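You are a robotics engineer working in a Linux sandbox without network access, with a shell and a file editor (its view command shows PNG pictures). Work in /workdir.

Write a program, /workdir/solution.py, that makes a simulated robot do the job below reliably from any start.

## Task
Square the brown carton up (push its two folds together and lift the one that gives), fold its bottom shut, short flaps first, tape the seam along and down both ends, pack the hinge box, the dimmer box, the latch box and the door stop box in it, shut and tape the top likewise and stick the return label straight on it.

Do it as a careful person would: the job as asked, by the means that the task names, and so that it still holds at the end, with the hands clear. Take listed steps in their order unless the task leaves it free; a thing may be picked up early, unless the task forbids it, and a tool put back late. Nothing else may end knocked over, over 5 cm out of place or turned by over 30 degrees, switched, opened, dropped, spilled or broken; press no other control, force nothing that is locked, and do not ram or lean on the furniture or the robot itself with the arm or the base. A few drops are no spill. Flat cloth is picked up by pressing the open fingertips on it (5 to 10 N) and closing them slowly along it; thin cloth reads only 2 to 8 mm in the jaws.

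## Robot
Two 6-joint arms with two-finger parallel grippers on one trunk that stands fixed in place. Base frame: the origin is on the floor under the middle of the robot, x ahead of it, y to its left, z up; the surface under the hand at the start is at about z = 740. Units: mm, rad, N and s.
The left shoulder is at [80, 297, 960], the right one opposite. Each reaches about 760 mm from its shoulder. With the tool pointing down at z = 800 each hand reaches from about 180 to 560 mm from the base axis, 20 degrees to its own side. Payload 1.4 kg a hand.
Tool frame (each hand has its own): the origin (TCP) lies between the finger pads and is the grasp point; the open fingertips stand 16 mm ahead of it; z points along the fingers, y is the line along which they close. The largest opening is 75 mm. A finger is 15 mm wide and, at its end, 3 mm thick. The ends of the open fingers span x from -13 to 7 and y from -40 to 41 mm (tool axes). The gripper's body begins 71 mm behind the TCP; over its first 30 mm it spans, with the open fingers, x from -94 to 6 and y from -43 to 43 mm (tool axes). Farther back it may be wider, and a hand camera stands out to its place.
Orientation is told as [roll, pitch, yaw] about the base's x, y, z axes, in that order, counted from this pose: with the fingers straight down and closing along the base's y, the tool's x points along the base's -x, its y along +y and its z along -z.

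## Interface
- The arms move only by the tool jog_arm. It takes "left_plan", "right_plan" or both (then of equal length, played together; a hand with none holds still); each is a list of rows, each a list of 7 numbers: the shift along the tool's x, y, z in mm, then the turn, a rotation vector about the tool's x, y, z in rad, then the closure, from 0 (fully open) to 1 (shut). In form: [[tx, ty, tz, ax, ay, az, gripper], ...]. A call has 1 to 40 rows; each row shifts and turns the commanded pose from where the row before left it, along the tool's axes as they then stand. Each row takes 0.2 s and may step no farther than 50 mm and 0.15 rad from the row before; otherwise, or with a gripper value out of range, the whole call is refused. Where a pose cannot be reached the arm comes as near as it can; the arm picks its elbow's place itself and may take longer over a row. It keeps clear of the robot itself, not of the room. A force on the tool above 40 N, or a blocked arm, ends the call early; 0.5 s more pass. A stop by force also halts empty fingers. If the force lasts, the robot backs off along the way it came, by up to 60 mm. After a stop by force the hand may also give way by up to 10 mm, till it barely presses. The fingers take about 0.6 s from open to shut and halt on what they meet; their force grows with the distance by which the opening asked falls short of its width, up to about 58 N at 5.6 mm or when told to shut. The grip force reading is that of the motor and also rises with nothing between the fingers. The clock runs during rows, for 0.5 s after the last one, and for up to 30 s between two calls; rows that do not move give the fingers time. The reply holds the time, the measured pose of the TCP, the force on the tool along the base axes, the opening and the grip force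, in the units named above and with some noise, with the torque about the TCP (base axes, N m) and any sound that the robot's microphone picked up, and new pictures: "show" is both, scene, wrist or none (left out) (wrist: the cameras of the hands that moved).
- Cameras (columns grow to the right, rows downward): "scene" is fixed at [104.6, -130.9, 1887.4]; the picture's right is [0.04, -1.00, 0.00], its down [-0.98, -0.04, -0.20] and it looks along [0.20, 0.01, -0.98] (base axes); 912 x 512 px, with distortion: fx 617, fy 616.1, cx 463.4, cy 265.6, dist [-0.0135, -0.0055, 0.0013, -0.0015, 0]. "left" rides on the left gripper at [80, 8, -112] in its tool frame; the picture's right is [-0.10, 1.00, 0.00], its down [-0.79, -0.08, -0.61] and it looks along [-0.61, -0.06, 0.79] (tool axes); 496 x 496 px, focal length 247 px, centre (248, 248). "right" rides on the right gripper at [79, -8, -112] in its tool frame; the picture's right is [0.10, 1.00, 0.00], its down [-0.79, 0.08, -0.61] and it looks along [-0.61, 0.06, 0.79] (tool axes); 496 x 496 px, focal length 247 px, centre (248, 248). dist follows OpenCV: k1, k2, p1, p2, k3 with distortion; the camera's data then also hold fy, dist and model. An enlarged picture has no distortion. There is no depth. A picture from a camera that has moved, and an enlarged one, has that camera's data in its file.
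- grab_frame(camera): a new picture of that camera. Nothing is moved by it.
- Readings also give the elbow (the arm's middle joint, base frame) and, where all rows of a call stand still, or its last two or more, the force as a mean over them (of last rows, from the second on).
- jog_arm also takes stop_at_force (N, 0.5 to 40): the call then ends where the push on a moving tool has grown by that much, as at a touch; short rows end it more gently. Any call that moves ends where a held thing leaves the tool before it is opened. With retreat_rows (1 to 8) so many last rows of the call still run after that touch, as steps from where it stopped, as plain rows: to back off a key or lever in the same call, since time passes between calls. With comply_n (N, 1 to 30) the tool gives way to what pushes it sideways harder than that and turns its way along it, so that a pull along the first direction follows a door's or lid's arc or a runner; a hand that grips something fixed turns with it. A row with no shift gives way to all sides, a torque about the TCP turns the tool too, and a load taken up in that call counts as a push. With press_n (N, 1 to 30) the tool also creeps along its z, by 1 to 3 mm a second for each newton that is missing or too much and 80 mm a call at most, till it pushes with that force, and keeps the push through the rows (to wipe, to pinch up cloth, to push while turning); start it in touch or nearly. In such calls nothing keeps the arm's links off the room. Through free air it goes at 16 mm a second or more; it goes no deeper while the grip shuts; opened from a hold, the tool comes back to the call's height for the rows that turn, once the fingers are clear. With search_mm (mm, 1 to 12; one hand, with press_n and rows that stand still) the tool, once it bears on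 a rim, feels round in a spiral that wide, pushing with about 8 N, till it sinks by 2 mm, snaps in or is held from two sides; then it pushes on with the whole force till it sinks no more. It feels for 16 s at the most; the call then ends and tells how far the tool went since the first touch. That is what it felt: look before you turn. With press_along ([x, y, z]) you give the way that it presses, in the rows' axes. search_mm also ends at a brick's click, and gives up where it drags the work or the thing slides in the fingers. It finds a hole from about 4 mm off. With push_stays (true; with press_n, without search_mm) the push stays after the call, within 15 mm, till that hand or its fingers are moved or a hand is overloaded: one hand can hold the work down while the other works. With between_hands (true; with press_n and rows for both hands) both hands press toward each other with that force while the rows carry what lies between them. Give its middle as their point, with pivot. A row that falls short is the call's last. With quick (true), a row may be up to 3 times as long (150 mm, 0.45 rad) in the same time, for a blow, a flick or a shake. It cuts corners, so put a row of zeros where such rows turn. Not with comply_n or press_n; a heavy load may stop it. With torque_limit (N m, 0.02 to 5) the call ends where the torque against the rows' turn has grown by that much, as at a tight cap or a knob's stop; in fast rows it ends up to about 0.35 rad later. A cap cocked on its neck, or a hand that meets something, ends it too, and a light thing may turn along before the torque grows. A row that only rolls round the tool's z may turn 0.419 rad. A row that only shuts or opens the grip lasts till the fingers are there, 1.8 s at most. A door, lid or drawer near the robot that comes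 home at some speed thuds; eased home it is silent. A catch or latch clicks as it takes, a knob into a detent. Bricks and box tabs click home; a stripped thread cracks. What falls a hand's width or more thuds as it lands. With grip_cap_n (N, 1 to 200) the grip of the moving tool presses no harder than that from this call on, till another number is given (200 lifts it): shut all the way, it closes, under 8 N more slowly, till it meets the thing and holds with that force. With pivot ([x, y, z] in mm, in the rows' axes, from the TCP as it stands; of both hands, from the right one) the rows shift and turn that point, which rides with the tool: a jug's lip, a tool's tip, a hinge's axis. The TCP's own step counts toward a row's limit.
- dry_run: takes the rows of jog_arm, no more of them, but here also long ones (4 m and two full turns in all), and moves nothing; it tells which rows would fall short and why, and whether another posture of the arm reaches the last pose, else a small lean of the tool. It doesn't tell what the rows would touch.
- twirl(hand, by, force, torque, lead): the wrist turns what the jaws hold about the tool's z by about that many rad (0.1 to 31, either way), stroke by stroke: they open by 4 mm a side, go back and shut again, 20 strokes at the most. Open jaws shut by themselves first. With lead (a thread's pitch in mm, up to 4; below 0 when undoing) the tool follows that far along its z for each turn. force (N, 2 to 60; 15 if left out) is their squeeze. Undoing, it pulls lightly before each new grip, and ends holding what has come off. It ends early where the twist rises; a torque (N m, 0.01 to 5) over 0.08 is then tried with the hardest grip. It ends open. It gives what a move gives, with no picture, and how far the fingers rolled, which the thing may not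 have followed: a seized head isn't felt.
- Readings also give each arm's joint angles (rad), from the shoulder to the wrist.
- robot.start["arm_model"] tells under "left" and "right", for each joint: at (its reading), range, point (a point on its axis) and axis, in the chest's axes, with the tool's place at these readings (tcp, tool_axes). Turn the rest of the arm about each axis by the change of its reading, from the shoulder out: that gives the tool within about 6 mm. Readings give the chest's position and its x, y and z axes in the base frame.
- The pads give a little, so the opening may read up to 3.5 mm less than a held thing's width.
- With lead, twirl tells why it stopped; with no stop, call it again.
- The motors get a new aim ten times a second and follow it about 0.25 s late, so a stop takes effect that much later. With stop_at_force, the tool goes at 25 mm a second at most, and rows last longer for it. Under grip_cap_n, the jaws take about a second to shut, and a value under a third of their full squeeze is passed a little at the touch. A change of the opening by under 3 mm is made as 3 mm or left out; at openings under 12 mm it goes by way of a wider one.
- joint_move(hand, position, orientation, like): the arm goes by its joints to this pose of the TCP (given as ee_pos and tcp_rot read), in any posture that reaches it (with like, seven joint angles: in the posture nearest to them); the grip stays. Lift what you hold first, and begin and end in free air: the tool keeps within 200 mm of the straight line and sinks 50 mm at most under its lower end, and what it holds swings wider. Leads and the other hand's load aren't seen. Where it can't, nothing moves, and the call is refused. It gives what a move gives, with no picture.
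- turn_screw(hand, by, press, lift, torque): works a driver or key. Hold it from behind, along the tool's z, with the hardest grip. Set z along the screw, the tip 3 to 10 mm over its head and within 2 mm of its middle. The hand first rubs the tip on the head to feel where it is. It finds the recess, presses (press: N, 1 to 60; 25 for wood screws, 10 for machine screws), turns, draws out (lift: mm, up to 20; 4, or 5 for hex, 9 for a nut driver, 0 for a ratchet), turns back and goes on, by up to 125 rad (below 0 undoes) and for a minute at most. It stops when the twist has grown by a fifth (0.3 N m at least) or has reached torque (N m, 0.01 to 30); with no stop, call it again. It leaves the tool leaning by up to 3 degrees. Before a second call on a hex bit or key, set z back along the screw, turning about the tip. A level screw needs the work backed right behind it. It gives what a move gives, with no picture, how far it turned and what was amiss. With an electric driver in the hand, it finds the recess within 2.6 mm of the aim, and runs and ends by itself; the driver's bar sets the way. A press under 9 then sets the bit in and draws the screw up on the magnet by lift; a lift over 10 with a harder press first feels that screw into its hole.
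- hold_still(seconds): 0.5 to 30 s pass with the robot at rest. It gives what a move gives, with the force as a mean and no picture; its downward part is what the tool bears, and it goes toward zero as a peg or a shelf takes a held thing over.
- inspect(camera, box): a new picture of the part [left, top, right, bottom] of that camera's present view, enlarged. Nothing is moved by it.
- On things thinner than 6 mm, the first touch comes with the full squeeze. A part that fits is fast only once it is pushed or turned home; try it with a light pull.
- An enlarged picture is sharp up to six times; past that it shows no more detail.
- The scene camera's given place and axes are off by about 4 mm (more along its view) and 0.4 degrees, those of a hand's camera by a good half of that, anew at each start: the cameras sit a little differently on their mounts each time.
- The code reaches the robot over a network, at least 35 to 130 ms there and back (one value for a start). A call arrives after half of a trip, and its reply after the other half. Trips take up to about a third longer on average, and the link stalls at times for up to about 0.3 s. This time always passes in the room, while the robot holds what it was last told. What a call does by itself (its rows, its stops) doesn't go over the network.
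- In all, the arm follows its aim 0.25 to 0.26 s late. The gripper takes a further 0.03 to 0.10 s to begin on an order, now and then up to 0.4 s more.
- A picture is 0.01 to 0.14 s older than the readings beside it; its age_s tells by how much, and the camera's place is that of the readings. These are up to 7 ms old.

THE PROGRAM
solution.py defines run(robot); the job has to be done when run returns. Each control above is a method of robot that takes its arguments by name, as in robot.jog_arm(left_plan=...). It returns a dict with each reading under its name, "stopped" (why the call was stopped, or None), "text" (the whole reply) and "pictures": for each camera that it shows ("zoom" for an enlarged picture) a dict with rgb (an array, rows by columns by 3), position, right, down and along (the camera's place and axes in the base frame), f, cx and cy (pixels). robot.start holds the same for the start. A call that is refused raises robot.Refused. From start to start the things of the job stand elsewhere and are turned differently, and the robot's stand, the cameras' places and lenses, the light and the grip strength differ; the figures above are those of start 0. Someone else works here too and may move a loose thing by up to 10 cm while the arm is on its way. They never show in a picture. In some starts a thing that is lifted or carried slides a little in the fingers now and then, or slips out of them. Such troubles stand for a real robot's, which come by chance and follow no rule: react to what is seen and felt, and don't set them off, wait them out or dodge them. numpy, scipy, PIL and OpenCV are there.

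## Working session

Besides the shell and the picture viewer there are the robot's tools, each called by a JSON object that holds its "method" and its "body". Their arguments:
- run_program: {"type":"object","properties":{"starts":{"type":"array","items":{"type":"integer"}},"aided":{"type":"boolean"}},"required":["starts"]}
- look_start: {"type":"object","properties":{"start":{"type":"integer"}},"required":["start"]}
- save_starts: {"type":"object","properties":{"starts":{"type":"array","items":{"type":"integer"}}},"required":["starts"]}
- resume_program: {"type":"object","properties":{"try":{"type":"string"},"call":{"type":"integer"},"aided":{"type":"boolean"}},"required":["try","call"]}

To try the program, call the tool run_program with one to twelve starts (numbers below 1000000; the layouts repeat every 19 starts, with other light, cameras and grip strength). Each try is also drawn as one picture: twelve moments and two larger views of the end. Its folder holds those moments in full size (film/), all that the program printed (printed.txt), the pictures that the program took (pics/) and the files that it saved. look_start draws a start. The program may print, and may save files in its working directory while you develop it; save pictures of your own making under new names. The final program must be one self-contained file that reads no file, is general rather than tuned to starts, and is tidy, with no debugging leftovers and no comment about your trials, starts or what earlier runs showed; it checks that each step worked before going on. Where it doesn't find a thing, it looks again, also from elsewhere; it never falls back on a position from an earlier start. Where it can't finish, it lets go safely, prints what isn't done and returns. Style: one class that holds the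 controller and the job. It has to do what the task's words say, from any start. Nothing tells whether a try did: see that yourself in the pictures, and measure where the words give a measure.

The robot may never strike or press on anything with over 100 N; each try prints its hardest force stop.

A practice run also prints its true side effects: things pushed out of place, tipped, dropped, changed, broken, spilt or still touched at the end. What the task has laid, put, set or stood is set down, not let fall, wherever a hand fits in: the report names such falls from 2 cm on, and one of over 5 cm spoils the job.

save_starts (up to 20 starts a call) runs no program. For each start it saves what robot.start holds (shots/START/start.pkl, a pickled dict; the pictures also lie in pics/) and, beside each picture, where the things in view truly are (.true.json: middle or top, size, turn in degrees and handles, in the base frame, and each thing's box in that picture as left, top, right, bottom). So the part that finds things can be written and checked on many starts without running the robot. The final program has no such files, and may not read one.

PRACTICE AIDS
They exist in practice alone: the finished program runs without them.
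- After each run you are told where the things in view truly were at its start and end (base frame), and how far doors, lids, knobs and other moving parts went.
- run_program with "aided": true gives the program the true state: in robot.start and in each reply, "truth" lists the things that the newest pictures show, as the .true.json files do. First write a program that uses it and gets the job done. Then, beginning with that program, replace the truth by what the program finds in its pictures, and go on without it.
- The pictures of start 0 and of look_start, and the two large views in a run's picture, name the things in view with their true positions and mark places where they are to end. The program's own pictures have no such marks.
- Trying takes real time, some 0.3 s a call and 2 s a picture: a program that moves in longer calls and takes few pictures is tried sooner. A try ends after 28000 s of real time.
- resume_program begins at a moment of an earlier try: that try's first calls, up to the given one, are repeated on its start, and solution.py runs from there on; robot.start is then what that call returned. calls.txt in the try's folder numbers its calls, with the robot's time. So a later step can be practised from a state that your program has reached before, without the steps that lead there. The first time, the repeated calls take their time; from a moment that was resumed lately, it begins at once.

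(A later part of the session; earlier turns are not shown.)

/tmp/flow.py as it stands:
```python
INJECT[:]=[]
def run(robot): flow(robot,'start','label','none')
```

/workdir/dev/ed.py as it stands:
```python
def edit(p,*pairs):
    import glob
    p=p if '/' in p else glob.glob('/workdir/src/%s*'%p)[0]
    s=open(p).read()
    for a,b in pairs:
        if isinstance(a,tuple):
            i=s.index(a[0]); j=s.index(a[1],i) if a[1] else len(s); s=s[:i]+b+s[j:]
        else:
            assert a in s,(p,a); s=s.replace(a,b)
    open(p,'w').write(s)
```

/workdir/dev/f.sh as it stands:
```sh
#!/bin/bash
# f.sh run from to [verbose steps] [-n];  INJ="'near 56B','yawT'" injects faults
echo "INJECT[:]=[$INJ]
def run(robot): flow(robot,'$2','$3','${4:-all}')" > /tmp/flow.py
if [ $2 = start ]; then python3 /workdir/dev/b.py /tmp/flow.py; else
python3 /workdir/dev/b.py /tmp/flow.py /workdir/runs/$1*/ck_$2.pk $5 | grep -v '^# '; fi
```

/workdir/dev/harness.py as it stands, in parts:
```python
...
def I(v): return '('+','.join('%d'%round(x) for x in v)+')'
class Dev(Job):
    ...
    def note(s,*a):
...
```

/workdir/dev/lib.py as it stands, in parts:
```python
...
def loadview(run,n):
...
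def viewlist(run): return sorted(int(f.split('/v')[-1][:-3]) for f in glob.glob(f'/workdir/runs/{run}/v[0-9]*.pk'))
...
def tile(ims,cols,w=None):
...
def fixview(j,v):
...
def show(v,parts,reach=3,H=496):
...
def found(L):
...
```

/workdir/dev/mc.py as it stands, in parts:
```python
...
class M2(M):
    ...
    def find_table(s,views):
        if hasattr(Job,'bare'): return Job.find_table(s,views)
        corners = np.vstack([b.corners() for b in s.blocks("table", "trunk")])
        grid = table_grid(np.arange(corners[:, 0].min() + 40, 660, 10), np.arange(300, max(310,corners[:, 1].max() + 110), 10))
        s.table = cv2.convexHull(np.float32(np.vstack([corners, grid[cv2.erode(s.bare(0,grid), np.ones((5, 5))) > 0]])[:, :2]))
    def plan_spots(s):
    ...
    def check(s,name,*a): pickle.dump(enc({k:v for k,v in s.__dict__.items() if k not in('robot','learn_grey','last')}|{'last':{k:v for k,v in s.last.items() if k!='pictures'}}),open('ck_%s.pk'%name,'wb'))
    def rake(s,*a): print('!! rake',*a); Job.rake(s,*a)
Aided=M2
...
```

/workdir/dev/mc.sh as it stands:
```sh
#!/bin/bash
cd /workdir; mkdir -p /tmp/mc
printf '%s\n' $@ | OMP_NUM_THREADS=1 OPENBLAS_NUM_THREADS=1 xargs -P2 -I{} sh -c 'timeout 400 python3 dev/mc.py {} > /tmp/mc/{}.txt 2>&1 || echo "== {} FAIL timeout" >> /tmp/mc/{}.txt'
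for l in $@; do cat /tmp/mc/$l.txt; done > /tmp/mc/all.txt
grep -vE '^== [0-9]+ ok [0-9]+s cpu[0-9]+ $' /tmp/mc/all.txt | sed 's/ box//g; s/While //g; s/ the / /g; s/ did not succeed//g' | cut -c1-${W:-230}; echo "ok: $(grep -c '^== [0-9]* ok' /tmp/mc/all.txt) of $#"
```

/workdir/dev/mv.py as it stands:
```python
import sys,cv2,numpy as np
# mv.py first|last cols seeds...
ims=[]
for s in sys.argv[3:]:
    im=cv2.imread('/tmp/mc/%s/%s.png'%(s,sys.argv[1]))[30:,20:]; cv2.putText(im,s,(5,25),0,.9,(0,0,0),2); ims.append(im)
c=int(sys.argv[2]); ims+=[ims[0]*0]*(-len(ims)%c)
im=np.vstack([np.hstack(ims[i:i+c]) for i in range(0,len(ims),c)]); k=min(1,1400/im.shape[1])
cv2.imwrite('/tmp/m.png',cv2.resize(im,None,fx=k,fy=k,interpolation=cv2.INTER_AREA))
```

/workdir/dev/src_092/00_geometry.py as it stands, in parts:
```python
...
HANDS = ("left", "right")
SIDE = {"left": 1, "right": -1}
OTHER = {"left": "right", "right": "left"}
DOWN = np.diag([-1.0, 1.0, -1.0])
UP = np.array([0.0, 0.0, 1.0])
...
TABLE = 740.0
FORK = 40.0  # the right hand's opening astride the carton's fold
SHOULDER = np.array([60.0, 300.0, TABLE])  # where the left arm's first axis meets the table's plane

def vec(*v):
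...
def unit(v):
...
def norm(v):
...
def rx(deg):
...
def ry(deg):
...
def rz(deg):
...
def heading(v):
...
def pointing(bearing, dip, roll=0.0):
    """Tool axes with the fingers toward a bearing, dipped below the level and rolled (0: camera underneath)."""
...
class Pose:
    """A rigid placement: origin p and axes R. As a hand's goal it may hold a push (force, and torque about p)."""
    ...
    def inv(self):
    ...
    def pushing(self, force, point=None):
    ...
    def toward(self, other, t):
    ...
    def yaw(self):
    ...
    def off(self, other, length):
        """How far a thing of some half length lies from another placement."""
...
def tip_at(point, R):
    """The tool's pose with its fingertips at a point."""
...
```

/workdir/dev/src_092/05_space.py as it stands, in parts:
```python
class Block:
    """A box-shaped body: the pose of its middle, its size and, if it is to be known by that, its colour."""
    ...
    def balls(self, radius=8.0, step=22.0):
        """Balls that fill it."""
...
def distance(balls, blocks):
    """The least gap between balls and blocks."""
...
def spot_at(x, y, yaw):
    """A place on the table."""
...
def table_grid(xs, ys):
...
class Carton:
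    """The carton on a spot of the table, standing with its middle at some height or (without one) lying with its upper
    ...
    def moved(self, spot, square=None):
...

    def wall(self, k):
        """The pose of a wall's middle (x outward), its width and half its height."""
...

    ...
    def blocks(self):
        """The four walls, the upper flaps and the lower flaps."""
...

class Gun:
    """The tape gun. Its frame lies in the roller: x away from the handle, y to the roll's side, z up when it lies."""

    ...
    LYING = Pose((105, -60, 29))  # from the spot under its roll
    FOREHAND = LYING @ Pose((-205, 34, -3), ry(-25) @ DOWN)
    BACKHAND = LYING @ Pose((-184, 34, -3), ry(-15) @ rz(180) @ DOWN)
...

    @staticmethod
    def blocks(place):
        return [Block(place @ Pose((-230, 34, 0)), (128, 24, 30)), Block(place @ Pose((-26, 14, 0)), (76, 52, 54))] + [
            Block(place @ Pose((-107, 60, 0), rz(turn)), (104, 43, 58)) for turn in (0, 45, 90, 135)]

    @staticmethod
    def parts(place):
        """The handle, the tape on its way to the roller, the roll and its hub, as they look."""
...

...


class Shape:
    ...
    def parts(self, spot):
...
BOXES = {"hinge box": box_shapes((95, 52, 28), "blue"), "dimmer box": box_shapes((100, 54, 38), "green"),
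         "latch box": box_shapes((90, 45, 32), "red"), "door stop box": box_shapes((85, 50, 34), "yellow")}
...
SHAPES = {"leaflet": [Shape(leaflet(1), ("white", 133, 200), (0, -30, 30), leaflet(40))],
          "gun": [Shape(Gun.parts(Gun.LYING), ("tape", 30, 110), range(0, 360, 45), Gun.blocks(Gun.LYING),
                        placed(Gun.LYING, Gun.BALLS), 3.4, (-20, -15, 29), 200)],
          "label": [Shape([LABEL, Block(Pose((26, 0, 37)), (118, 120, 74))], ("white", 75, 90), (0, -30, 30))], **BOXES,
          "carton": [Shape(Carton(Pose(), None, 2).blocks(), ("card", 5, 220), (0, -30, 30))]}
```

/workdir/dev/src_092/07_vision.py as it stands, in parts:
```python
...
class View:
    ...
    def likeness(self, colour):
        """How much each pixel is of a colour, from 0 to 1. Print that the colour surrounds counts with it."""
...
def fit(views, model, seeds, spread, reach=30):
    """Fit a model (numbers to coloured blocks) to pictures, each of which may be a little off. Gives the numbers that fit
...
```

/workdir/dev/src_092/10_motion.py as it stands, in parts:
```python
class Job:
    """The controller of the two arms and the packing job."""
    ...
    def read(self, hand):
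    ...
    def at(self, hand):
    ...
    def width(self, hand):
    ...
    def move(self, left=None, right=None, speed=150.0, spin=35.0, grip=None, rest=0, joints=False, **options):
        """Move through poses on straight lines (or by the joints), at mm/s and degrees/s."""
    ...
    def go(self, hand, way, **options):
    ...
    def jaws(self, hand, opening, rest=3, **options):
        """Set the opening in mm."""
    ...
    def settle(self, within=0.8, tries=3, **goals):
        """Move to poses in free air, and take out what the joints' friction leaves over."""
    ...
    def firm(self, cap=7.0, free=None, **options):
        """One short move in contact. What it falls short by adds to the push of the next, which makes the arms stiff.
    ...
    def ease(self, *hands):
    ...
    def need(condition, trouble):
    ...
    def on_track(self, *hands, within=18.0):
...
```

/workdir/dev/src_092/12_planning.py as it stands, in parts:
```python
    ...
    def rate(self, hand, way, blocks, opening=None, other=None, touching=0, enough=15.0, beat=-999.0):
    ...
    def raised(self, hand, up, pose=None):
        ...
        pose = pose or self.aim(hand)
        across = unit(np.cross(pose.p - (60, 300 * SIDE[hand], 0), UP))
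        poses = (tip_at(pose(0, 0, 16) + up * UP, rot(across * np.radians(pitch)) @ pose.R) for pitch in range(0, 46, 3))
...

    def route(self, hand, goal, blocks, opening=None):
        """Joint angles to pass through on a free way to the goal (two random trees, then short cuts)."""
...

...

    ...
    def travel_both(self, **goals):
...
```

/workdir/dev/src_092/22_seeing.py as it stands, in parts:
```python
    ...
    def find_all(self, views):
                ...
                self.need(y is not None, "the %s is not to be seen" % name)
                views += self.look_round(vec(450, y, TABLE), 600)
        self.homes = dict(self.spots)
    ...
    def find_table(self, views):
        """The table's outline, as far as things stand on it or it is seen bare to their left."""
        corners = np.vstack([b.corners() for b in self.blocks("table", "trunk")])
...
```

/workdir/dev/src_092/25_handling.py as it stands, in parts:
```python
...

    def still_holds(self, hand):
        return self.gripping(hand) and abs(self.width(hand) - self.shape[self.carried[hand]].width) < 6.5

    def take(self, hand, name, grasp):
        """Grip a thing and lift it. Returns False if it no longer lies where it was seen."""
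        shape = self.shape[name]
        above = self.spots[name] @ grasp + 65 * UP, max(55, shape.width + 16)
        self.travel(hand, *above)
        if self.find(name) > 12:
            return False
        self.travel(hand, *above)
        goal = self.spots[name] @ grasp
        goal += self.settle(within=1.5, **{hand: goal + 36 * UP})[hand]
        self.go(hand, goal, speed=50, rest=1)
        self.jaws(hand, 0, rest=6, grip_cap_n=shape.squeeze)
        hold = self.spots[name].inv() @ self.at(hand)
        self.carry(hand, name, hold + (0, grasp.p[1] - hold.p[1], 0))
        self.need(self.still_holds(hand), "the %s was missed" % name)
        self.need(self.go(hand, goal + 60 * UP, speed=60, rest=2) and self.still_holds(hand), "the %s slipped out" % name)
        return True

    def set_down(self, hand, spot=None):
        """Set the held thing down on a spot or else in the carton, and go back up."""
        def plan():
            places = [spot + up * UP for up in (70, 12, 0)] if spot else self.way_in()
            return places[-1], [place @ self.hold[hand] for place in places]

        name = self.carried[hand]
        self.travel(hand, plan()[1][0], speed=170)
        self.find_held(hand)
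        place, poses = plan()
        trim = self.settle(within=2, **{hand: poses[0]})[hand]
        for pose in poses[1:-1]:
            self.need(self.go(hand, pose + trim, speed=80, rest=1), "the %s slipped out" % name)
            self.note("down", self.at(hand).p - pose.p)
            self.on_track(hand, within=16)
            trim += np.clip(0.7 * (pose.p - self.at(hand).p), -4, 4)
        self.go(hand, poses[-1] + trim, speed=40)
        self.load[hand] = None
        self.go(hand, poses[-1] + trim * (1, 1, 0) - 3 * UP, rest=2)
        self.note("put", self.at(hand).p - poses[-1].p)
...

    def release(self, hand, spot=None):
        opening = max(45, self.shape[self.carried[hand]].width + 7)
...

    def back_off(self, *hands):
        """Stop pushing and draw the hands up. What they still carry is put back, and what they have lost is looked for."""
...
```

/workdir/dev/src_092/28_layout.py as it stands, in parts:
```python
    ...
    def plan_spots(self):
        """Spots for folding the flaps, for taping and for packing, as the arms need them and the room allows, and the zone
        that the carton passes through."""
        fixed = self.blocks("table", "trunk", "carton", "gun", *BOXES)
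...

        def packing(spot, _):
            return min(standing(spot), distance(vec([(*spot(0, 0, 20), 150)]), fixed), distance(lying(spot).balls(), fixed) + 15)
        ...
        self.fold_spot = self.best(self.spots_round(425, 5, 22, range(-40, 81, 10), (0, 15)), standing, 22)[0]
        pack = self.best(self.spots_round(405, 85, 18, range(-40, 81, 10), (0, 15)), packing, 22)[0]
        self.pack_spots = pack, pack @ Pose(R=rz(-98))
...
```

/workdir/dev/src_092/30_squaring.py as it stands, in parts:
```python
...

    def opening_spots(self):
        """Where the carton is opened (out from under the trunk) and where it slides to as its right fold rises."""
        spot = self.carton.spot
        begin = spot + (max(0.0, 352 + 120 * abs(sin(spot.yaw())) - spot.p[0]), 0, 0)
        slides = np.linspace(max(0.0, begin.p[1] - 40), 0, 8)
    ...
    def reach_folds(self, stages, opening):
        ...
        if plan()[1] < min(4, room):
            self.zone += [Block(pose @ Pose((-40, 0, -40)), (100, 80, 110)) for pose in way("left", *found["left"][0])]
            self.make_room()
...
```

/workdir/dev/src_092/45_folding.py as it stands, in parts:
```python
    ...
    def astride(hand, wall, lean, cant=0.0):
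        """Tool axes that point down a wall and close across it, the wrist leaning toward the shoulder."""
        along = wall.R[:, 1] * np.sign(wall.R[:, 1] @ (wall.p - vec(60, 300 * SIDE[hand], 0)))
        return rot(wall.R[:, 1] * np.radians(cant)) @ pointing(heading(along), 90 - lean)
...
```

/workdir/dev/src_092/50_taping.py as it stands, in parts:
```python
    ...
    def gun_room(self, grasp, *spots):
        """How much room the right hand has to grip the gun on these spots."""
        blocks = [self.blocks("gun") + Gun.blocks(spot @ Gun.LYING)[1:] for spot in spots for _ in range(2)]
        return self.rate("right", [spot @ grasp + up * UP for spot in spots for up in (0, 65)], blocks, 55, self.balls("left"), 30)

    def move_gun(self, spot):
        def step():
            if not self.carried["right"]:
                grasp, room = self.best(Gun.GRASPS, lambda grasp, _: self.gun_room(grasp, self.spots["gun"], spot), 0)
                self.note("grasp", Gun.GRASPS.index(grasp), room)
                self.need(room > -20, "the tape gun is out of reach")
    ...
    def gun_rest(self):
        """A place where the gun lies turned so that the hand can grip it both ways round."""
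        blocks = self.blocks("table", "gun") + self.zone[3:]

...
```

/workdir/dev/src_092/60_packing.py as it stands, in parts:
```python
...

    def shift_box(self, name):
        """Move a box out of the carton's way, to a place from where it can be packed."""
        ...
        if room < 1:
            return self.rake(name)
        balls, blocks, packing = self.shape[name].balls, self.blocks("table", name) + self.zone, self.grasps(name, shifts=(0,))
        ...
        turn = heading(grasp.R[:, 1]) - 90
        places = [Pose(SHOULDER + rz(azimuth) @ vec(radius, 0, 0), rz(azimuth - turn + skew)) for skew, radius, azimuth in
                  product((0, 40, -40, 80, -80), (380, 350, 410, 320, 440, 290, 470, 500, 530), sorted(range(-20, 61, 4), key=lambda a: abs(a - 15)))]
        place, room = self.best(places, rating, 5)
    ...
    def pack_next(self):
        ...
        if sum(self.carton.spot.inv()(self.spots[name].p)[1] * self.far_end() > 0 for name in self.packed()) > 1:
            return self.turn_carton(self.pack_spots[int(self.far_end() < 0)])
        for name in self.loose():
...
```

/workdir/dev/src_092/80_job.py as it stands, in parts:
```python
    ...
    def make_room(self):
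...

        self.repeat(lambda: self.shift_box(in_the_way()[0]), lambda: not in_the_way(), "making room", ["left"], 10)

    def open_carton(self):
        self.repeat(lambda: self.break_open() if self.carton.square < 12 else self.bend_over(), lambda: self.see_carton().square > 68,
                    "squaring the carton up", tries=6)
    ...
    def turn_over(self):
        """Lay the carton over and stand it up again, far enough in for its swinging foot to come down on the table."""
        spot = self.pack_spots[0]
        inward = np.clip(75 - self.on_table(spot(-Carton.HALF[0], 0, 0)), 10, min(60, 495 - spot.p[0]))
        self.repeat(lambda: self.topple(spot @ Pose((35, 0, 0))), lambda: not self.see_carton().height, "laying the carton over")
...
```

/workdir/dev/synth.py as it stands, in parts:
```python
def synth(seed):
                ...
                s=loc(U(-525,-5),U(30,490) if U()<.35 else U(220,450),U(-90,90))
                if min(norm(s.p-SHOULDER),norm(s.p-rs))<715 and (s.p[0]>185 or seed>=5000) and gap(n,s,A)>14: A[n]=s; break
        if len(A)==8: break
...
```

```bash
cd /workdir && cat > /tmp/e.py <<'E'
exec(open('/workdir/dev/ed.py').read())
edit('00',("SHOULDER = np.array([60.0, 300.0, TABLE])  # where the left arm's first axis meets the table's plane",
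 "BASE = {hand: np.array([60.0, 300.0 * side, TABLE]) for hand, side in SIDE.items()}  # where an arm's first axis meets the table's plane"))
edit('05',(("    FOREHAND = LYING","    BALLS ="),'''    FOREHAND, BACKHAND = LYING @ on_handle(205, 25, 0), LYING @ on_handle(184, 15, 180)
    GRASPS = [on_handle(*style, lean) for lean in (0, 25, -25, 40, -40, 50, -50)
              for style in ((205, 25, 0), (184, 15, 180), (198, 34, 0), (205, 43, 0), (184, -5, 180), (195, -25, 180))]
'''),
('''class Gun:''','''def on_handle(back, tilt, roll, lean=0):
    """A pose of the tool across the tape gun's handle."""
    return Pose((-back, 34, abs(lean) / 7 - 3), rx(lean) @ ry(-tilt) @ rz(roll) @ DOWN)


class Gun:'''))
edit('12',("pose.p - (60, 300 * SIDE[hand], 0)","pose.p - BASE[hand]"),
('''    def route(self''','''    def way_up(self, hand, grasp, opening, blocks):
        """The shift that takes a hand up from a grasp, straight if there is room for that, and its rating."""
        shifts = [rz(bearing) @ vec(out, 0, up) for out, up in ((0, 65), (25, 60), (45, 48), (55, 32)) for bearing in range(0, 360, 20 if out else 360)]
        other = self.balls(OTHER[hand])
        there = self.rate(hand, [grasp], blocks, opening, other)
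        return self.best(shifts, lambda shift, beat: self.rate(hand, [grasp + t * shift for t in (1, 0.6, 0.3)], blocks, opening, other, 0, there, beat),
                         min(0, there - 3))

    def route(self'''))
edit('45',("vec(60, 300 * SIDE[hand], 0)","BASE[hand]"))
edit('25',(("    def still_holds","    def release"),'''    def still_holds(self, hand):
        size = self.shape[self.carried[hand]].looks[0].size
        return self.gripping(hand) and size[1] - 6.5 < self.width(hand) < abs(self.hold[hand].R[1:, 1]) @ size[1:] + 6.5

    def take(self, hand, name, grasp):
        """Grip a thing and lift it. Returns False if it no longer lies where it was seen."""
        shape = self.shape[name]
        goal, opening = self.spots[name] @ grasp, max(55, shape.width + 16)
        up = self.way_up(hand, goal, opening, self.blocks())[0]
        self.travel(hand, goal + up, opening)
        if self.find(name) > 12:
            return False
        self.travel(hand, goal + up, opening)
        goal = self.spots[name] @ grasp
        goal += self.settle(within=1.5, **{hand: goal + 0.55 * up})[hand]
        self.go(hand, goal, speed=50, rest=1)
        self.jaws(hand, 0, rest=6, grip_cap_n=shape.squeeze)
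        hold = self.spots[name].inv() @ self.at(hand)
        self.carry(hand, name, hold + grasp.R[:, 1] * ((grasp.p - hold.p) @ grasp.R[:, 1]))
        self.note("gripped", name)
        self.need(self.still_holds(hand), "the %s was missed" % name)
        up = self.way_up(hand, self.spots[name] @ self.hold[hand], None, self.blocks("table"))[0]
        self.need(self.go(hand, goal + up, speed=60, rest=2) and self.still_holds(hand), "the %s slipped out" % name)
        return True

    def set_down(self, hand, spot=None):
        """Set the held thing down on a spot or else in the carton, and go back up."""
        def plan():
            if not spot:
                return self.way_in()
            up = self.way_up(hand, spot @ self.hold[hand], None, self.blocks("table"))[0]
            return [spot + up + 5 * UP, spot + up * 12 / up[2], spot]

        name = self.carried[hand]
        self.travel(hand, plan()[0] @ self.hold[hand], speed=170)
        self.find_held(hand)
        places = plan()
        poses = [place @ self.hold[hand] for place in places]
        trim = self.settle(within=2, **{hand: poses[0]})[hand]
        for pose in poses[1:-1]:
            self.need(self.go(hand, pose + trim, speed=80, rest=1), "the %s slipped out" % name)
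            self.note("down", self.at(hand).p - pose.p)
            self.on_track(hand, within=16)
            trim += np.clip(0.7 * (pose.p - self.at(hand).p), -4, 4)
        self.go(hand, poses[-1] + trim, speed=40)
        self.load[hand] = None
        self.go(hand, poses[-1] + trim * (1, 1, 0) - 3 * UP, rest=2)
        self.note("put", self.at(hand).p - poses[-1].p)
        self.need(spot or self.at(hand).p[2] < poses[-1].p[2] + 10, "the %s landed on something" % name)
        self.release(hand, places[-1])
        self.go(hand, poses[-1] + self.way_up(hand, poses[-1], None, self.blocks("table"))[0] if spot else poses[-2::-1], speed=90)

'''),
('''    def back_off(self''','''    def slide(self, name, start, end, force, **points):
        """Slide a flat thing along the table under fingertips that press on it, each on one of some points of its top."""
        ways = {}
        for hand in points:
            def way(point, dip, roll):
                tips = [start(point) + 30 * UP] + [start.toward(end, t)(point) for t in np.linspace(0, 1, 13)]
                return [tip_at(tip, pointing(heading(tip - BASE[hand]), dip, roll)) for tip in tips]

            ways[hand] = way(*self.choose(hand, way, product(points[hand], (65, 52, 78, 42, 33, 25), (0, 45, -45, 90, -90)), self.blocks(name), 0,
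                                          touching=30, enough=5, what="the " + name))
        self.travel_both(**{h: (way[0], 0) for h, way in ways.items()})
        self.need((self.find_carton() if name == "carton" else self.find(name)) < 14, "the %s was moved" % name)
        self.travel_both(**{h: (way[0], 0) for h, way in ways.items()})
        self.move(**{h: way[1] for h, way in ways.items()}, speed=50)
        for k in (*range(1, 14), 13):
            self.firm(**{h: way[k].pushing(-force * UP, way[k](0, 0, 16)) for h, way in ways.items()}, cap=0.6 * force,
                      free=dict.fromkeys(ways, UP))
            self.note("slide", k)
        self.ease()
        self.move(**{h: [way[-1], self.raised(h, 45, way[-1])] for h, way in ways.items()}, speed=60)
        self.put(name, end)

    def back_off(self'''))
edit('50',(("        blocks = [self.blocks(\"gun\") + Gun","    def move_gun"),'''        return min(self.way_up("right", spot @ grasp, 55, self.blocks("gun") + self.shape["gun"].blocks(spot))[1] for spot in spots)

'''),
('''self.best(Gun.GRASPS, lambda grasp, _: self.gun_room(grasp, self.spots["gun"], spot), 0)
                self.note("grasp", Gun.GRASPS.index(grasp), room)''','''self.best((Gun.LYING @ grasp for grasp in Gun.GRASPS),
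                                        lambda grasp, _: self.gun_room(grasp, self.spots["gun"], spot) - 12 * abs(grasp.R[2, 1]), -1)
                self.note("grasp", min(range(42), key=lambda k: (Gun.LYING @ Gun.GRASPS[k]).off(grasp, 99)), room)'''),
("self.zone[3:]","self.lane"))
edit('28',(("        pack = self.best(self.spots_round(405",None),'''        self.turn_spot = self.best(self.spots_round(405, 85, 18, range(-40, 81, 10), (0, 15, -60)), turning, 22)[0]
        self.packer = min(HANDS, key=lambda hand: max(norm(self.spots[name].p - BASE[hand]) for name in BOXES))
        pack = self.turn_spot if self.packer == "left" else self.best(self.spots_round(405, -85, -18, range(-40, 81, 10), (0, -15)), standing, 22)[0]
        self.pack_spots = pack, pack @ Pose(R=rz(-98 * SIDE[self.packer]))
        self.lane = [Block(spot + 95 * UP, np.r_[2 * Carton.HALF[:2], 190]) for t in np.linspace(0, 1, 5)
                     for spot in (self.tape_spot.toward(self.fold_spot, t), pack.toward(self.pack_spots[1], t))]
        begin, end = self.opening_spots()
        self.zone = self.lane + [lying(self.turn_spot), Block(end + 20 * UP, (250, 230, 40)), Block(spot_at(330, -330, 0) + 20 * UP, (330, 300, 40))] + [
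            Carton.flat(self.carton.spot.toward(begin, t)) for t in np.linspace(0, 1, 4)]'''),
("def packing(spot, _)","def turning(spot, _)"),
('''"""Spots for folding the flaps, for taping and for packing, as the arms need them and the room allows, and the zone
        that the carton passes through."""''','''"""Spots for folding the flaps, taping, turning over and packing, as the arms need them and the room allows; the hand
        that packs; the lane of the standing carton, and the whole zone that has to be free of boxes."""'''))
edit('05',('''    def wall(self, k):''','''    @staticmethod
    def flat(spot):
        """The room that it takes while it lies flat."""
        return Block(spot @ Pose((0, -85, 20)), (250, 400, 40))

    def wall(self, k):'''))
edit('30',('''    def opening_spots(self):''','''    def flat_spot(self):
        """A spot on which both hands get at the flat carton's folds: where it lies, if that will do."""
        spot, around = self.carton.spot, self.blocks("table", "trunk", "carton", *BOXES)
        if self.carton.square > 12 or abs(spot.yaw()) < 21 and -45 < spot.p[1] < 320:
            return spot

        def rating(end, _):
            passed = min(distance(Carton.flat(spot.toward(end, t)).balls(), around) for t in (0.3, 0.6, 1))
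            return min(passed, self.on_table(end(-20, 125, 0)))

        return self.best(self.spots_round(410, 70, -4, range(-40, 81, 20), range(-80, 81, 20), (0, -6, 6)), rating, 25)[0]

    def slide_carton(self):
        """Slide the flat carton round to where it can be opened."""
        start, end = self.carton.spot, self.flat_spot()
        self.guesses = [self.carton.moved(start.toward(end, t)) for t in (0.4, 0.7)]
        self.slide("carton", start, end, 7, left=[(x, 90, 9) for x in (30, 80, -30)], right=[(x, y, 12) for y in (-230, -180, -130, -80) for x in (30, 100)])

    def opening_spots(self):'''),
('''        spot = self.carton.spot
        begin = spot +''','''        spot = self.flat_spot()
        begin = spot +'''),
('''way("left", *found["left"][0])]''','''way(self.packer, *found[self.packer][0])]'''))
edit('80',('''"making room", ["left"]''','''"making room", [self.packer]'''),
('''        self.repeat(lambda: self.break_open()''','''        self.repeat(self.slide_carton, lambda: self.see_carton().spot is self.flat_spot(), "sliding the carton round")
        self.repeat(lambda: self.break_open()'''),
('''        spot = self.pack_spots[0]
        inward''','''        spot = self.turn_spot
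        inward'''),
('["left"]','[self.packer]'))
edit('60',(("    def rake","    def shift_box"),'''    def draw_near(self, name):
        """Slide a box that is out of reach toward the shoulder, with a fingertip on its top."""
        start = self.spots[name]
        self.slide(name, start, start + 110 * unit(BASE[self.packer] - start.p), 4, **{self.packer: [self.shape[name].looks[0].size * UP]})
        self.find(name)

'''),("self.rake(name)","self.draw_near(name)"),
("Pose(SHOULDER + rz(azimuth) @ vec(radius, 0, 0), rz(azimuth - turn + skew))","Pose(BASE[self.packer] + rz(azimuth) @ vec(radius, 0, 0), rz(azimuth - turn + skew))"),
("        places = [Pose(","        azimuths = SIDE[self.packer] * vec(sorted(range(-20, 93, 4), key=lambda azimuth: abs(azimuth - 15)))\n        places = [Pose("),
("sorted(range(-20, 61, 4), key=lambda a: abs(a - 15)))]","azimuths)]"),
("SHOULDER","BASE[self.packer]"),('"left"','self.packer'),
("int(self.far_end() < 0)","int(self.far_end() != SIDE[self.packer])"))
edit('22',('''vec(450, y, TABLE), 600)''','''self.spots.get("leaflet", spot_at(720, 0, 0))(-270, y, 0), 600)'''),
(('''        """The table's outline''','''        votes = '''),'''        """The table's outline, as far as things stand on it or it is seen bare beside them. The leaflet tells how it is turned."""
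        corners, frame = np.vstack([b.corners() for b in self.blocks("table", "trunk")]), self.spots["leaflet"]
        low, high = np.percentile(frame.inv()(corners), (0, 100), 0)
        grid = frame(table_grid(np.arange(low[0] + 40, high[0], 10), np.arange(low[1] - 110, high[1] + 110, 10)) - TABLE * UP)
'''))
edit('/workdir/dev/mc.py',(("        if hasattr(Job,'bare')","        s.table ="),'''        corners, frame = np.vstack([b.corners() for b in s.blocks("table", "trunk")]), s.spots["leaflet"]
        low, high = np.percentile(frame.inv()(corners), (0, 100), 0)
        grid = frame(table_grid(np.arange(low[0] + 40, high[0], 10), np.arange(low[1] - 110, high[1] + 110, 10)) - TABLE * UP)
'''),("def rake(s,*a): print('!! rake',*a); Job.rake(s,*a)","def slide(s,*a,**k): print('!! slide' if a[0]=='carton' else '',a[0]); Job.slide(s,*a,**k)"))
E
python3 /tmp/e.py && W=500 dev/mc.sh 4000 4001 17 36 15 47; grep -E "shift|rest|spots|grasp|styles|label|way" /tmp/mc/4000/notes.txt | cut -d'|' -f1
```

```text
== 4000 ok 1046s cpu20 !! slide carton | !! grasp 8 -5
== 4001 ok 1031s cpu21 !! slide carton | !! grasp 8 -5
Traceback (most recent call last):
  File "/workdir/dev/mc.py", line 27, in <module>
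    SP,TRUE,OFF=synth(int(L)); d='/tmp/mc/%s'%L; os.makedirs(d,exist_ok=True); os.chdir(d); open('notes.txt','w')
                ~~~~~^^^^^^^^
  File "<string>", line 25, in synth
NameError: name 'SHOULDER' is not defined
== 17 FAIL timeout
Traceback (most recent call last):
  File "/workdir/dev/mc.py", line 27, in <module>
    SP,TRUE,OFF=synth(int(L)); d='/tmp/mc/%s'%L; os.makedirs(d,exist_ok=True); os.chdir(d); open('notes.txt','w')
                ~~~~~^^^^^^^^
  File "<string>", line 25, in synth
NameError: name 'SHOULDER' is not defined
== 36 FAIL timeout
Traceback (most recent call last):
  File "/workdir/dev/mc.py", line 27, in <module>
    SP,TRUE,OFF=synth(int(L)); d='/tmp/mc/%s'%L; os.makedirs(d,exist_ok=True); os.chdir(d); open('notes.txt','w')
                ~~~~~^^^^^^^^
  File "<string>", line 25, in synth
NameError: name 'SHOULDER' is not defined
== 15 FAIL timeout
Traceback (most recent call last):
  File "/workdir/dev/mc.py", line 27, in <module>
    SP,TRUE,OFF=synth(int(L)); d='/tmp/mc/%s'%L; os.makedirs(d,exist_ok=True); os.chdir(d); open('notes.txt','w')
                ~~~~~^^^^^^^^
  File "<string>", line 25, in synth
NameError: name 'SHOULDER' is not defined
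== 47 FAIL timeout
ok: 2 of 6
#1 spots (435,5,22) (455,-20,57) (405,-85,-18) 
#1 shift dimmer box [ 226.6 -641.5  740. ] -64.0 10.2 
#13 shift hinge box [ 136.4 -733.3  740. ] -80.0 10.7 
#26 shift latch box [ 258.5 -791.4  740. ] -68.0 11.5 
#39 shift door stop box [  41.5 -829.7  740. ] -52.0 11.8 
#74 styles {'left': ((0, 25, 28, 0), 15.0), 'right': ((0, 35, 4, 0), 15.0)} 
#98 styles {'left': ((0, 25, 28, 0), 15.0), 'right': ((0, 35, 24, 40.0), 15.0)} 
#123 rest [ 340. -320.  740.] 40.0 15.0 
#123 grasp 8 -5.4 
#338 way dimmer box [ 0  4 12 11  1] 9.0 
#339 way dimmer box [ 0  4 12 11  1] 9.0 
#353 way hinge box [14 13 17 11 -1] 3.0 
#355 way hinge box [14 13 17 11 -1] 3.0 
#376 way latch box [ 0  8 12  6 -1] 6.4 
#377 way latch box [ 0  8 12  6 -1] 6.4 
#391 way door stop box [ 0 13 12  6  1] 5.4 
#393 way door stop box [ 0 13 12  6  1] 5.4 
#556 grasp 8 -5.4 
#575 label 40 32 [-50  50   0] [ 7.5  5.5 15. ] 
#595 away 
#601 STAGE label 
```

```bash
cd /workdir && sed -i "s/s.p-SHOULDER/s.p-BASE['left']/" dev/synth.py && W=500 dev/mc.sh 17 36 15 47 29 45 49 58; python3 dev/mv.py first 2 4000; cp /tmp/m.png /tmp/m1.png; dev/f.sh 0 start label none
```

```text
== 17 ok 855s cpu19 !! grasp 2 0
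== 36 ok 855s cpu20 !! grasp 3 -2 | !! room right -1.5 call 58
== 49 ok 884s cpu12 !! grasp 14 -3
== 58 ok 859s cpu13 !! grasp 0 -4
ok: 8 of 8
```

{"method": "run_program", "body": {"starts": [18,37], "aided": true}}

```text
start 18: the program ran to its end; ended at 60 s after 47 calls; force stops 0; side effects: none; picture: runs/094_start18/film.png
truly, at the start (base frame, mm): brown carton middle [276.0, -171.0, 742.0], turned -133.0 degrees; hinge box middle [347.0, 65.0, 754.0], turned -134.0 degrees; brown carton inside top [243.0, -140.0, 828.0], turned -133.0 degrees; dimmer box middle [461.0, -278.0, 759.0], turned -146.0 degrees; latch box middle [417.0, 6.0, 756.0], turned -101.0 degrees; door stop box middle [578.0, -145.0, 757.0], turned 43.0 degrees; return label middle [-12.0, -621.0, 815.0], turned -133.0 degrees; brown carton back top flap middle [228.0, -359.0, 752.0], turned to 0.0 degrees (shut 90.0, open 0.0); brown carton front top flap middle [344.0, -235.0, 742.0], turned to 0.0 degrees (shut 90.0, open 0.0); brown carton left top flap middle [365.0, -207.0, 749.0], turned to 0.0 degrees (shut 90.0, open 0.0); brown carton back wall middle [159.0, -295.0, 752.0], turned to 178.0 degrees (shut 90.0, open 0.0); brown carton left wall middle [300.0, -145.0, 749.0], turned to 2.0 degrees (shut 90.0, open 0.0); leaflet middle [475.0, -476.0, 873.0], turned -133.0 degrees; brown carton back bottom flap middle [91.0, -230.0, 752.0], turned to 0.0 degrees (shut 90.0, open 0.0); brown carton front bottom flap middle [208.0, -107.0, 742.0], turned to 0.0 degrees (shut 90.0, open 0.0); brown carton left bottom flap middle [235.0, -84.0, 749.0], turned to 0.0 degrees (shut 90.0, open 0.0)
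truly, at the end (base frame, mm): brown carton middle [276.0, -171.0, 742.0], turned -133.0 degrees; hinge box middle [347.0, 65.0, 754.0], turned -134.0 degrees; brown carton inside top [243.0, -140.0, 828.0], turned -133.0 degrees; dimmer box middle [461.0, -278.0, 759.0], turned -146.0 degrees; latch box middle [417.0, 6.0, 756.0], turned -101.0 degrees; door stop box middle [578.0, -145.0, 757.0], turned 43.0 degrees; return label middle [-12.0, -621.0, 815.0], turned -133.0 degrees; brown carton left top flap middle [365.0, -207.0, 749.0], turned to 0.0 degrees (shut 90.0, open 0.0); brown carton front top flap middle [344.0, -235.0, 742.0], turned to 0.0 degrees (shut 90.0, open 0.0); brown carton left wall middle [300.0, -145.0, 749.0], turned to 2.0 degrees (shut 90.0, open 0.0); brown carton left bottom flap middle [235.0, -84.0, 749.0], turned to 0.0 degrees (shut 90.0, open 0.0); brown carton back top flap middle [228.0, -359.0, 752.0], turned to 0.0 degrees (shut 90.0, open 0.0); brown carton front bottom flap middle [208.0, -107.0, 742.0], turned to 0.0 degrees (shut 90.0, open 0.0); brown carton back wall middle [159.0, -295.0, 752.0], turned to 178.0 degrees (shut 90.0, open 0.0); leaflet middle [475.0, -476.0, 873.0], turned -133.0 degrees; brown carton back bottom flap middle [91.0, -230.0, 752.0], turned to 0.0 degrees (shut 90.0, open 0.0)
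truly, parts that move: brown carton back top flap turns from 90 (shut) to 0 (open) degrees: 0 at the start, 0 to 0 on the way, 0 at the end; brown carton front top flap turns from 90 (shut) to 0 (open) degrees: 0 at the start, 0 to 0 on the way, 0 at the end; brown carton left top flap turns from 90 (shut) to 0 (open) degrees: 0 at the start, 0 to 0 on the way, 0 at the end; brown carton back wall turns from 90 (shut) to 0 (open) degrees: 178 at the start, 178 to 178 on the way, 178 at the end; brown carton left wall turns from 90 (shut) to 0 (open) degrees: 2 at the start, 2 to 2 on the way, 2 at the end; brown carton back bottom flap turns from 90 (shut) to 0 (open) degrees: 0 at the start, 0 to 0 on the way, 0 at the end; brown carton front bottom flap turns from 90 (shut) to 0 (open) degrees: 0 at the start, 0 to 0 on the way, 0 at the end; brown carton left bottom flap turns from 90 (shut) to 0 (open) degrees: 0 at the start, 0 to 0 on the way, 0 at the end
  search #23 leaflet False sc27 
  search #32 leaflet False sc27 
  search #41 leaflet False sc24 
  search #47 leaflet False sc16 
  [47] the leaflet is not to be seen
FAILED in cal #47 Failed('the leaflet is not to be seen') [('find_all', 2517), ('find_all', 1143), ('need', 2387), ('need', 747)]

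start 37: the program ran to its end; ended at 60 s after 48 calls; force stops 0; side effects: none; picture: runs/094_start37/film.png
truly, at the start (base frame, mm): hinge box middle [347.0, 65.0, 754.0], turned -134.0 degrees; brown carton inside top [243.0, -140.0, 828.0], turned -133.0 degrees; dimmer box middle [461.0, -278.0, 759.0], turned -146.0 degrees; latch box middle [417.0, 6.0, 756.0], turned -101.0 degrees; door stop box middle [578.0, -145.0, 757.0], turned 43.0 degrees; return label middle [-12.0, -621.0, 815.0], turned -133.0 degrees; brown carton left top flap middle [365.0, -207.0, 749.0], turned to 0.0 degrees (shut 90.0, open 0.0); brown carton front top flap middle [344.0, -235.0, 742.0], turned to 0.0 degrees (shut 90.0, open 0.0); leaflet middle [475.0, -476.0, 873.0], turned -133.0 degrees; brown carton back top flap middle [228.0, -359.0, 752.0], turned to 0.0 degrees (shut 90.0, open 0.0); brown carton left wall middle [300.0, -145.0, 749.0], turned to 2.0 degrees (shut 90.0, open 0.0); brown carton back wall middle [159.0, -295.0, 752.0], turned to 178.0 degrees (shut 90.0, open 0.0); brown carton left bottom flap middle [235.0, -84.0, 749.0], turned to 0.0 degrees (shut 90.0, open 0.0); brown carton front bottom flap middle [208.0, -107.0, 742.0], turned to 0.0 degrees (shut 90.0, open 0.0); brown carton back bottom flap middle [91.0, -230.0, 752.0], turned to 0.0 degrees (shut 90.0, open 0.0); red tape gun middle [21.0, -468.0, 769.0], turned -41.0 degrees
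truly, at the end (base frame, mm): brown carton middle [276.0, -171.0, 742.0], turned -133.0 degrees; hinge box middle [347.0, 65.0, 754.0], turned -134.0 degrees; brown carton inside top [243.0, -140.0, 828.0], turned -133.0 degrees; dimmer box middle [461.0, -278.0, 759.0], turned -146.0 degrees; latch box middle [417.0, 6.0, 756.0], turned -101.0 degrees; door stop box middle [578.0, -145.0, 757.0], turned 43.0 degrees; return label middle [-12.0, -621.0, 815.0], turned -133.0 degrees; brown carton left top flap middle [365.0, -207.0, 749.0], turned to 0.0 degrees (shut 90.0, open 0.0); brown carton front top flap middle [344.0, -235.0, 742.0], turned to 0.0 degrees (shut 90.0, open 0.0); brown carton left wall middle [300.0, -145.0, 749.0], turned to 2.0 degrees (shut 90.0, open 0.0); brown carton back top flap middle [228.0, -359.0, 752.0], turned to 0.0 degrees (shut 90.0, open 0.0); brown carton left bottom flap middle [235.0, -84.0, 749.0], turned to 0.0 degrees (shut 90.0, open 0.0); brown carton back wall middle [159.0, -295.0, 752.0], turned to 178.0 degrees (shut 90.0, open 0.0); brown carton front bottom flap middle [208.0, -107.0, 742.0], turned to 0.0 degrees (shut 90.0, open 0.0); leaflet middle [475.0, -476.0, 873.0], turned -133.0 degrees; brown carton back bottom flap middle [91.0, -230.0, 752.0], turned to 0.0 degrees (shut 90.0, open 0.0)
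truly, parts that move: brown carton left top flap turns from 90 (shut) to 0 (open) degrees: 0 at the start, 0 to 0 on the way, 0 at the end; brown carton front top flap turns from 90 (shut) to 0 (open) degrees: 0 at the start, 0 to 0 on the way, 0 at the end; brown carton back top flap turns from 90 (shut) to 0 (open) degrees: 0 at the start, 0 to 0 on the way, 0 at the end; brown carton left wall turns from 90 (shut) to 0 (open) degrees: 2 at the start, 2 to 2 on the way, 2 at the end; brown carton back wall turns from 90 (shut) to 0 (open) degrees: 178 at the start, 178 to 178 on the way, 178 at the end; brown carton left bottom flap turns from 90 (shut) to 0 (open) degrees: 0 at the start, 0 to 0 on the way, 0 at the end; brown carton front bottom flap turns from 90 (shut) to 0 (open) degrees: 0 at the start, 0 to 0 on the way, 0 at the end; brown carton back bottom flap turns from 90 (shut) to 0 (open) degrees: 0 at the start, 0 to 0 on the way, 0 at the end
  search #23 leaflet False sc22 
  search #32 leaflet False sc25 
  search #40 leaflet False sc22 
  search #48 leaflet False sc0 
  [48] the leaflet is not to be seen
FAILED in cal #48 Failed('the leaflet is not to be seen') [('find_all', 2517), ('find_all', 1143), ('need', 2387), ('need', 747)]
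```

```bash
cd /workdir && ls runs/094_start18 | grep -v '^[vt][0-9]' | tr '\n' ' '; cat src/07_vision.py | sed -n 95,169p; sed -n 36,52p dev/harness.py
```

```text
calls.txt film film.png k.txt log.txt notes.txt pics printed.txt solution.py                 patches = cv2.findContours(np.uint8(like > 0.5), cv2.RETR_EXTERNAL, cv2.CHAIN_APPROX_SIMPLE)[0]
                filled = np.zeros_like(like)
                for patch in patches:
                    cv2.fillPoly(filled, [patch if colour == "white" else cv2.convexHull(patch)], 1)
                like = np.maximum(like, cv2.erode(filled, np.ones((3, 3))))
            self.maps[colour] = like
        return self.maps[colour]

    def outline(self, parts, edges, reach):
        """Hold the outline of coloured blocks against the picture. For each edge point on it: the point's number, the way
        outward, how far that way the colour ends (mm), how clearly it does, and how much colour lies within the point."""
        owner, local, along = edges
        R, middle = vec([b.pose.R for b in parts])[owner], vec([b.pose.p for b in parts])[owner]
        points = np.einsum("nij,nj->ni", R, local) + middle
        facing = (np.einsum("nji,nj->ni", R, self.pose.p - points) * local > 0) & (along == 0)
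        k = np.flatnonzero((facing.sum(1) == 1) & self.sees(points[None])[1][0])
        out = unit(np.cross(np.einsum("nij,nj->ni", R[k], along[k]), points[k] - self.pose.p))
        out *= np.sign(np.sum(out * (points[k] - middle[k]), 1))[:, None]
        colours = np.array([b.colour for b in parts] + [""])
        first = [np.vstack([cast(self.pose.p, unit(points[k] + mm * out - self.pose.p), parts), np.full(len(k), 9000)]).argmin(0) for mm in (-0.3, 3, 11)]
        own = colours[owner[k]]
        keep = (own != "") & (colours[first[0]] == own) & (colours[first[1]] != own) & (colours[first[2]] != own)
        k, out, own = k[keep], out[keep], own[keep]
        if not len(k):
            return k, out, *np.zeros((3, 0))
        steps = np.linspace(-1, 1, 20) * (reach + 2 * norm(points[k] - self.pose.p) / self.f[0])[:, None]
        pixels, seen = self.sees(points[k, None] + steps[..., None] * out[:, None])
        like = sum((own == colour)[:, None] * self.sample(pixels, self.likeness(colour)) for colour in set(own))
        gain = np.cumsum(seen * (like - 0.5), 1)
        top = gain[:, :-1].max(1)
        belief = np.exp(3 * (gain[:, :-1] - top[:, None]))
        clear, filled = ramp(np.minimum(top, top - gain[:, -1]), 0.2, 1.5), like[:, :5].mean(1)
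        if reach < 10:  # where card meets its like, a step in shade tells the edge
            shade = np.pad(np.log(self.sample(pixels, self.rgb) + 12.0), ((0, 0), (3, 3), (0, 0)), "edge")
            step = norm(sum(shade[:, 4 + i:23 + i] - shade[:, 3 - i:22 - i] for i in range(4))) / 4
            alike = (own == "card") & (clear < 0.5) & (filled > 0.5) & seen.all(1)
            belief[alike] = (step ** 6 + 1e-12)[alike]
            clear[alike] = np.maximum(clear, ramp(step.max(1), 0.12, 0.35))[alike]
        return k, out, np.sum(belief * (steps[:, 1:] + steps[:, :-1]), 1) / belief.sum(1) / 2, clear, filled


def fit(views, model, seeds, spread, reach=30):
    """Fit a model (numbers to coloured blocks) to pictures, each of which may be a little off. Gives the numbers that fit
    best, from the best of the seeds, and the share of the model's outline that the pictures bear out."""
    edges, count = edge_points(model(vec(seeds[0]))), len(spread)
    excuse = 0.7 * any(part.colour in ("card", "tape", "white") for part in model(vec(seeds[0])))  # these often meet their like

    def places(x):
        parts = model(x)
        return np.einsum("nij,nj->ni", vec([b.pose.R for b in parts])[edges[0]], edges[1]) + vec([b.pose.p for b in parts])[edges[0]]

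    def improve(x, seed, reach):
        parts, points = model(x[:count]), places(x[:count])
        slopes = np.stack([places(x[:count] + step) - points for step in np.eye(count) * 0.1], -1) * 10
        A, b, borne, total = np.diag(spread ** -2), (seed - x) / spread ** 2, 0.0, 0.1
        for n, view in enumerate(views):
            own = np.r_[:count, count + 3 * n + np.arange(3)]
            k, out, end, clear, filled = view.outline([Block(p.pose + x[own[-3:]], p.size, p.colour) for p in parts], edges, reach)
            far = norm(points[k] - view.pose.p)
            doubt = 0.8 + far * (0.5 / view.f[0] + (0.0012 if view.name == "scene" else 0.002))
            trust = clear / (1 + end ** 2 / (doubt ** 2 + reach ** 2 / 3))
            J, weight = np.c_[np.einsum("ni,nij->nj", out, slopes[k]), out], trust / doubt ** 2 / 4
            A[np.ix_(own, own)] += J.T * weight @ J
            b[own] += J.T @ (weight * end)
            borne += np.sum((trust + filled / 2 - 0.5) / doubt)
            total += np.sum((1 - excuse * filled * (1 - clear)) / doubt)
        return x + np.linalg.solve(A, b), seed, borne / (total + 2)

    spread = np.r_[spread, np.repeat([view.strain + norm(view.pose.p - places(vec(seeds[0])).mean(0)) / 280 for view in views], 3)]
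    tries = [(np.r_[seed, np.zeros(3 * len(views))],) * 3 for seed in seeds]
    for n, reach in enumerate([reach, *np.geomspace(reach, 3, 7)]):
        tries = sorted((improve(x, seed, reach) for x, seed, _ in tries), key=lambda t: -t[2])[:max(2, 96 >> n)]
    return tries[0][0][:count], tries[0][2]


    def look(s,camera,box=None):
        v=Job.look(s,camera,box); v.call=s.robot.n; v.arms={h:(s.at(h),s.width(h)) for h in HANDS}
        pickle.dump(enc({k:x for k,x in v.__dict__.items() if k!='rgb'}),open('v%03d.pk'%s.robot.n,'wb')); cv2.imwrite('v%03d.png'%s.robot.n,v.rgb[...,::-1])
        pickle.dump(s.robot.truth,open('t%03d.pk'%s.robot.n,'wb')); v.truth=s.robot.truth
        return v
    def snap(s,name,cam='scene',at=None,r=260):
        box=None
        if at is not None:
            v=s.scene if cam=='scene' else s.look(cam); u=v.project(vec(at)); k=r*v.f[0]/norm(vec(at)-v.pose.p); h=vec(k*v.size[0]/v.size[1],k); h=h/max(1,(2*h/v.size).max())
            u=np.clip(u,h,v.size-h); box=[*(u-h),*(u+h)]
        v=s.look(cam,box); Image.fromarray(v.rgb).save(name+'.png'); return v
    def note(s,*a):
        s.noted=a
        with open('notes.txt','a') as f, contextlib.redirect_stdout(f):
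            s.rep('#%d '%s.robot.n+' '.join(str(np.round(v,1) if not isinstance(v,str) else v) for v in a),end='')
            if (getattr(s,'verbose',0) or a[0].startswith(('TROUBLE','STAGE','pin','turned','away'))) and a[0] not in('search','carton','held','tint') and s.carton: s.snap('n%03d'%s.robot.n,at=s.carton.pose.p); s.ang()
            else: print()
```

```bash
cd /workdir && cat >> dev/lib.py <<'E'
def recal(run):
    class R: start=pickle.load(open('/workdir/shots/%d/start.pkl'%(int(run.split('start')[1])%19),'rb'))
    j=Job(R); j.note=lambda *a:setattr(j,'noted',a); N=viewlist(run); V=[loadview(run,n) for n in N]
    for h in HANDS:
        v=next(v for v in V if v.name==h); j.mount[h]=v.hands[h][0].inv()@v.told
    print(j.calibrate(V[:15])); V=[fixview(j,v) for v in V]; return j,V
E
cat > /tmp/a.py <<'E'
exec(open('/workdir/dev/lib.py').read()); exec(open('/workdir/dev/synth.py').read())
j,V=recal('094_start18'); j.learn_grey(V[:15]); print(j.grey)
A=synth(4000)[0]; S=j.screened(V[:15])
print(j.hints(S,'white',133,200,(400,0),760))
for n in SHAPES:
    x,sc=fit(S,lambda x:SHAPES[n][0].parts(spot_at(*x)),[(*A[n].p[:2],A[n].yaw())],(40,40,30),max(30,SHAPES[n][0].patch[2]/3)); print(n,I(x),round(sc,2),j.hints(S,*SHAPES[n][0].patch,(400,0),760).tolist())
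P_=SHAPES['leaflet'][0].parts(A['leaflet'])
tile([show(V[14],P_,H=400)[:,150:650],np.uint8(255*np.dstack([cv2.resize(V[14].likeness('white'),None,fx=400/512,fy=400/512)]*3))[:,150:650]]+[show(V[k],P_,H=400) for k in (1,5,7,13)],3)
E
python3 /tmp/a.py
```

```text
(np.int64(5027), np.float64(0.5477824997275799))
{'scene': array([94., 87., 78.]), 'left': array([140., 127., 111.]), 'right': array([138., 129., 117.])}
[[ 440. -504.]
 [ 368.  760.]
 [ -56. -536.]]
leaflet (444,-484,-45) 0.27 [[440.0, -504.0], [368.0, 760.0], [-56.0, -536.0]]
gun (59,-480,-41) -0.42 [[256.0, 760.0], [952.0, -424.0], [520.0, 328.0]]
label (-35,-622,-45) 0.7 [[544.0, -352.0], [312.0, -592.0], [352.0, 688.0]]
hinge box (350,52,44) 0.58 [[344.0, 56.0], [-64.0, -616.0], [672.0, 392.0]]
dimmer box (447,-297,32) 0.55 [[456.0, -288.0], [952.0, -336.0], [952.0, -504.0]]
latch box (418,-10,77) 0.35 [[416.0, -8.0], [952.0, -320.0], [880.0, -688.0]]
door stop box (571,-170,40) 0.59 [[576.0, -168.0], [216.0, 104.0], [952.0, -576.0]]
carton (269,-182,-46) 0.82 [[280.0, -200.0], [952.0, 16.0], [320.0, 296.0]]
```

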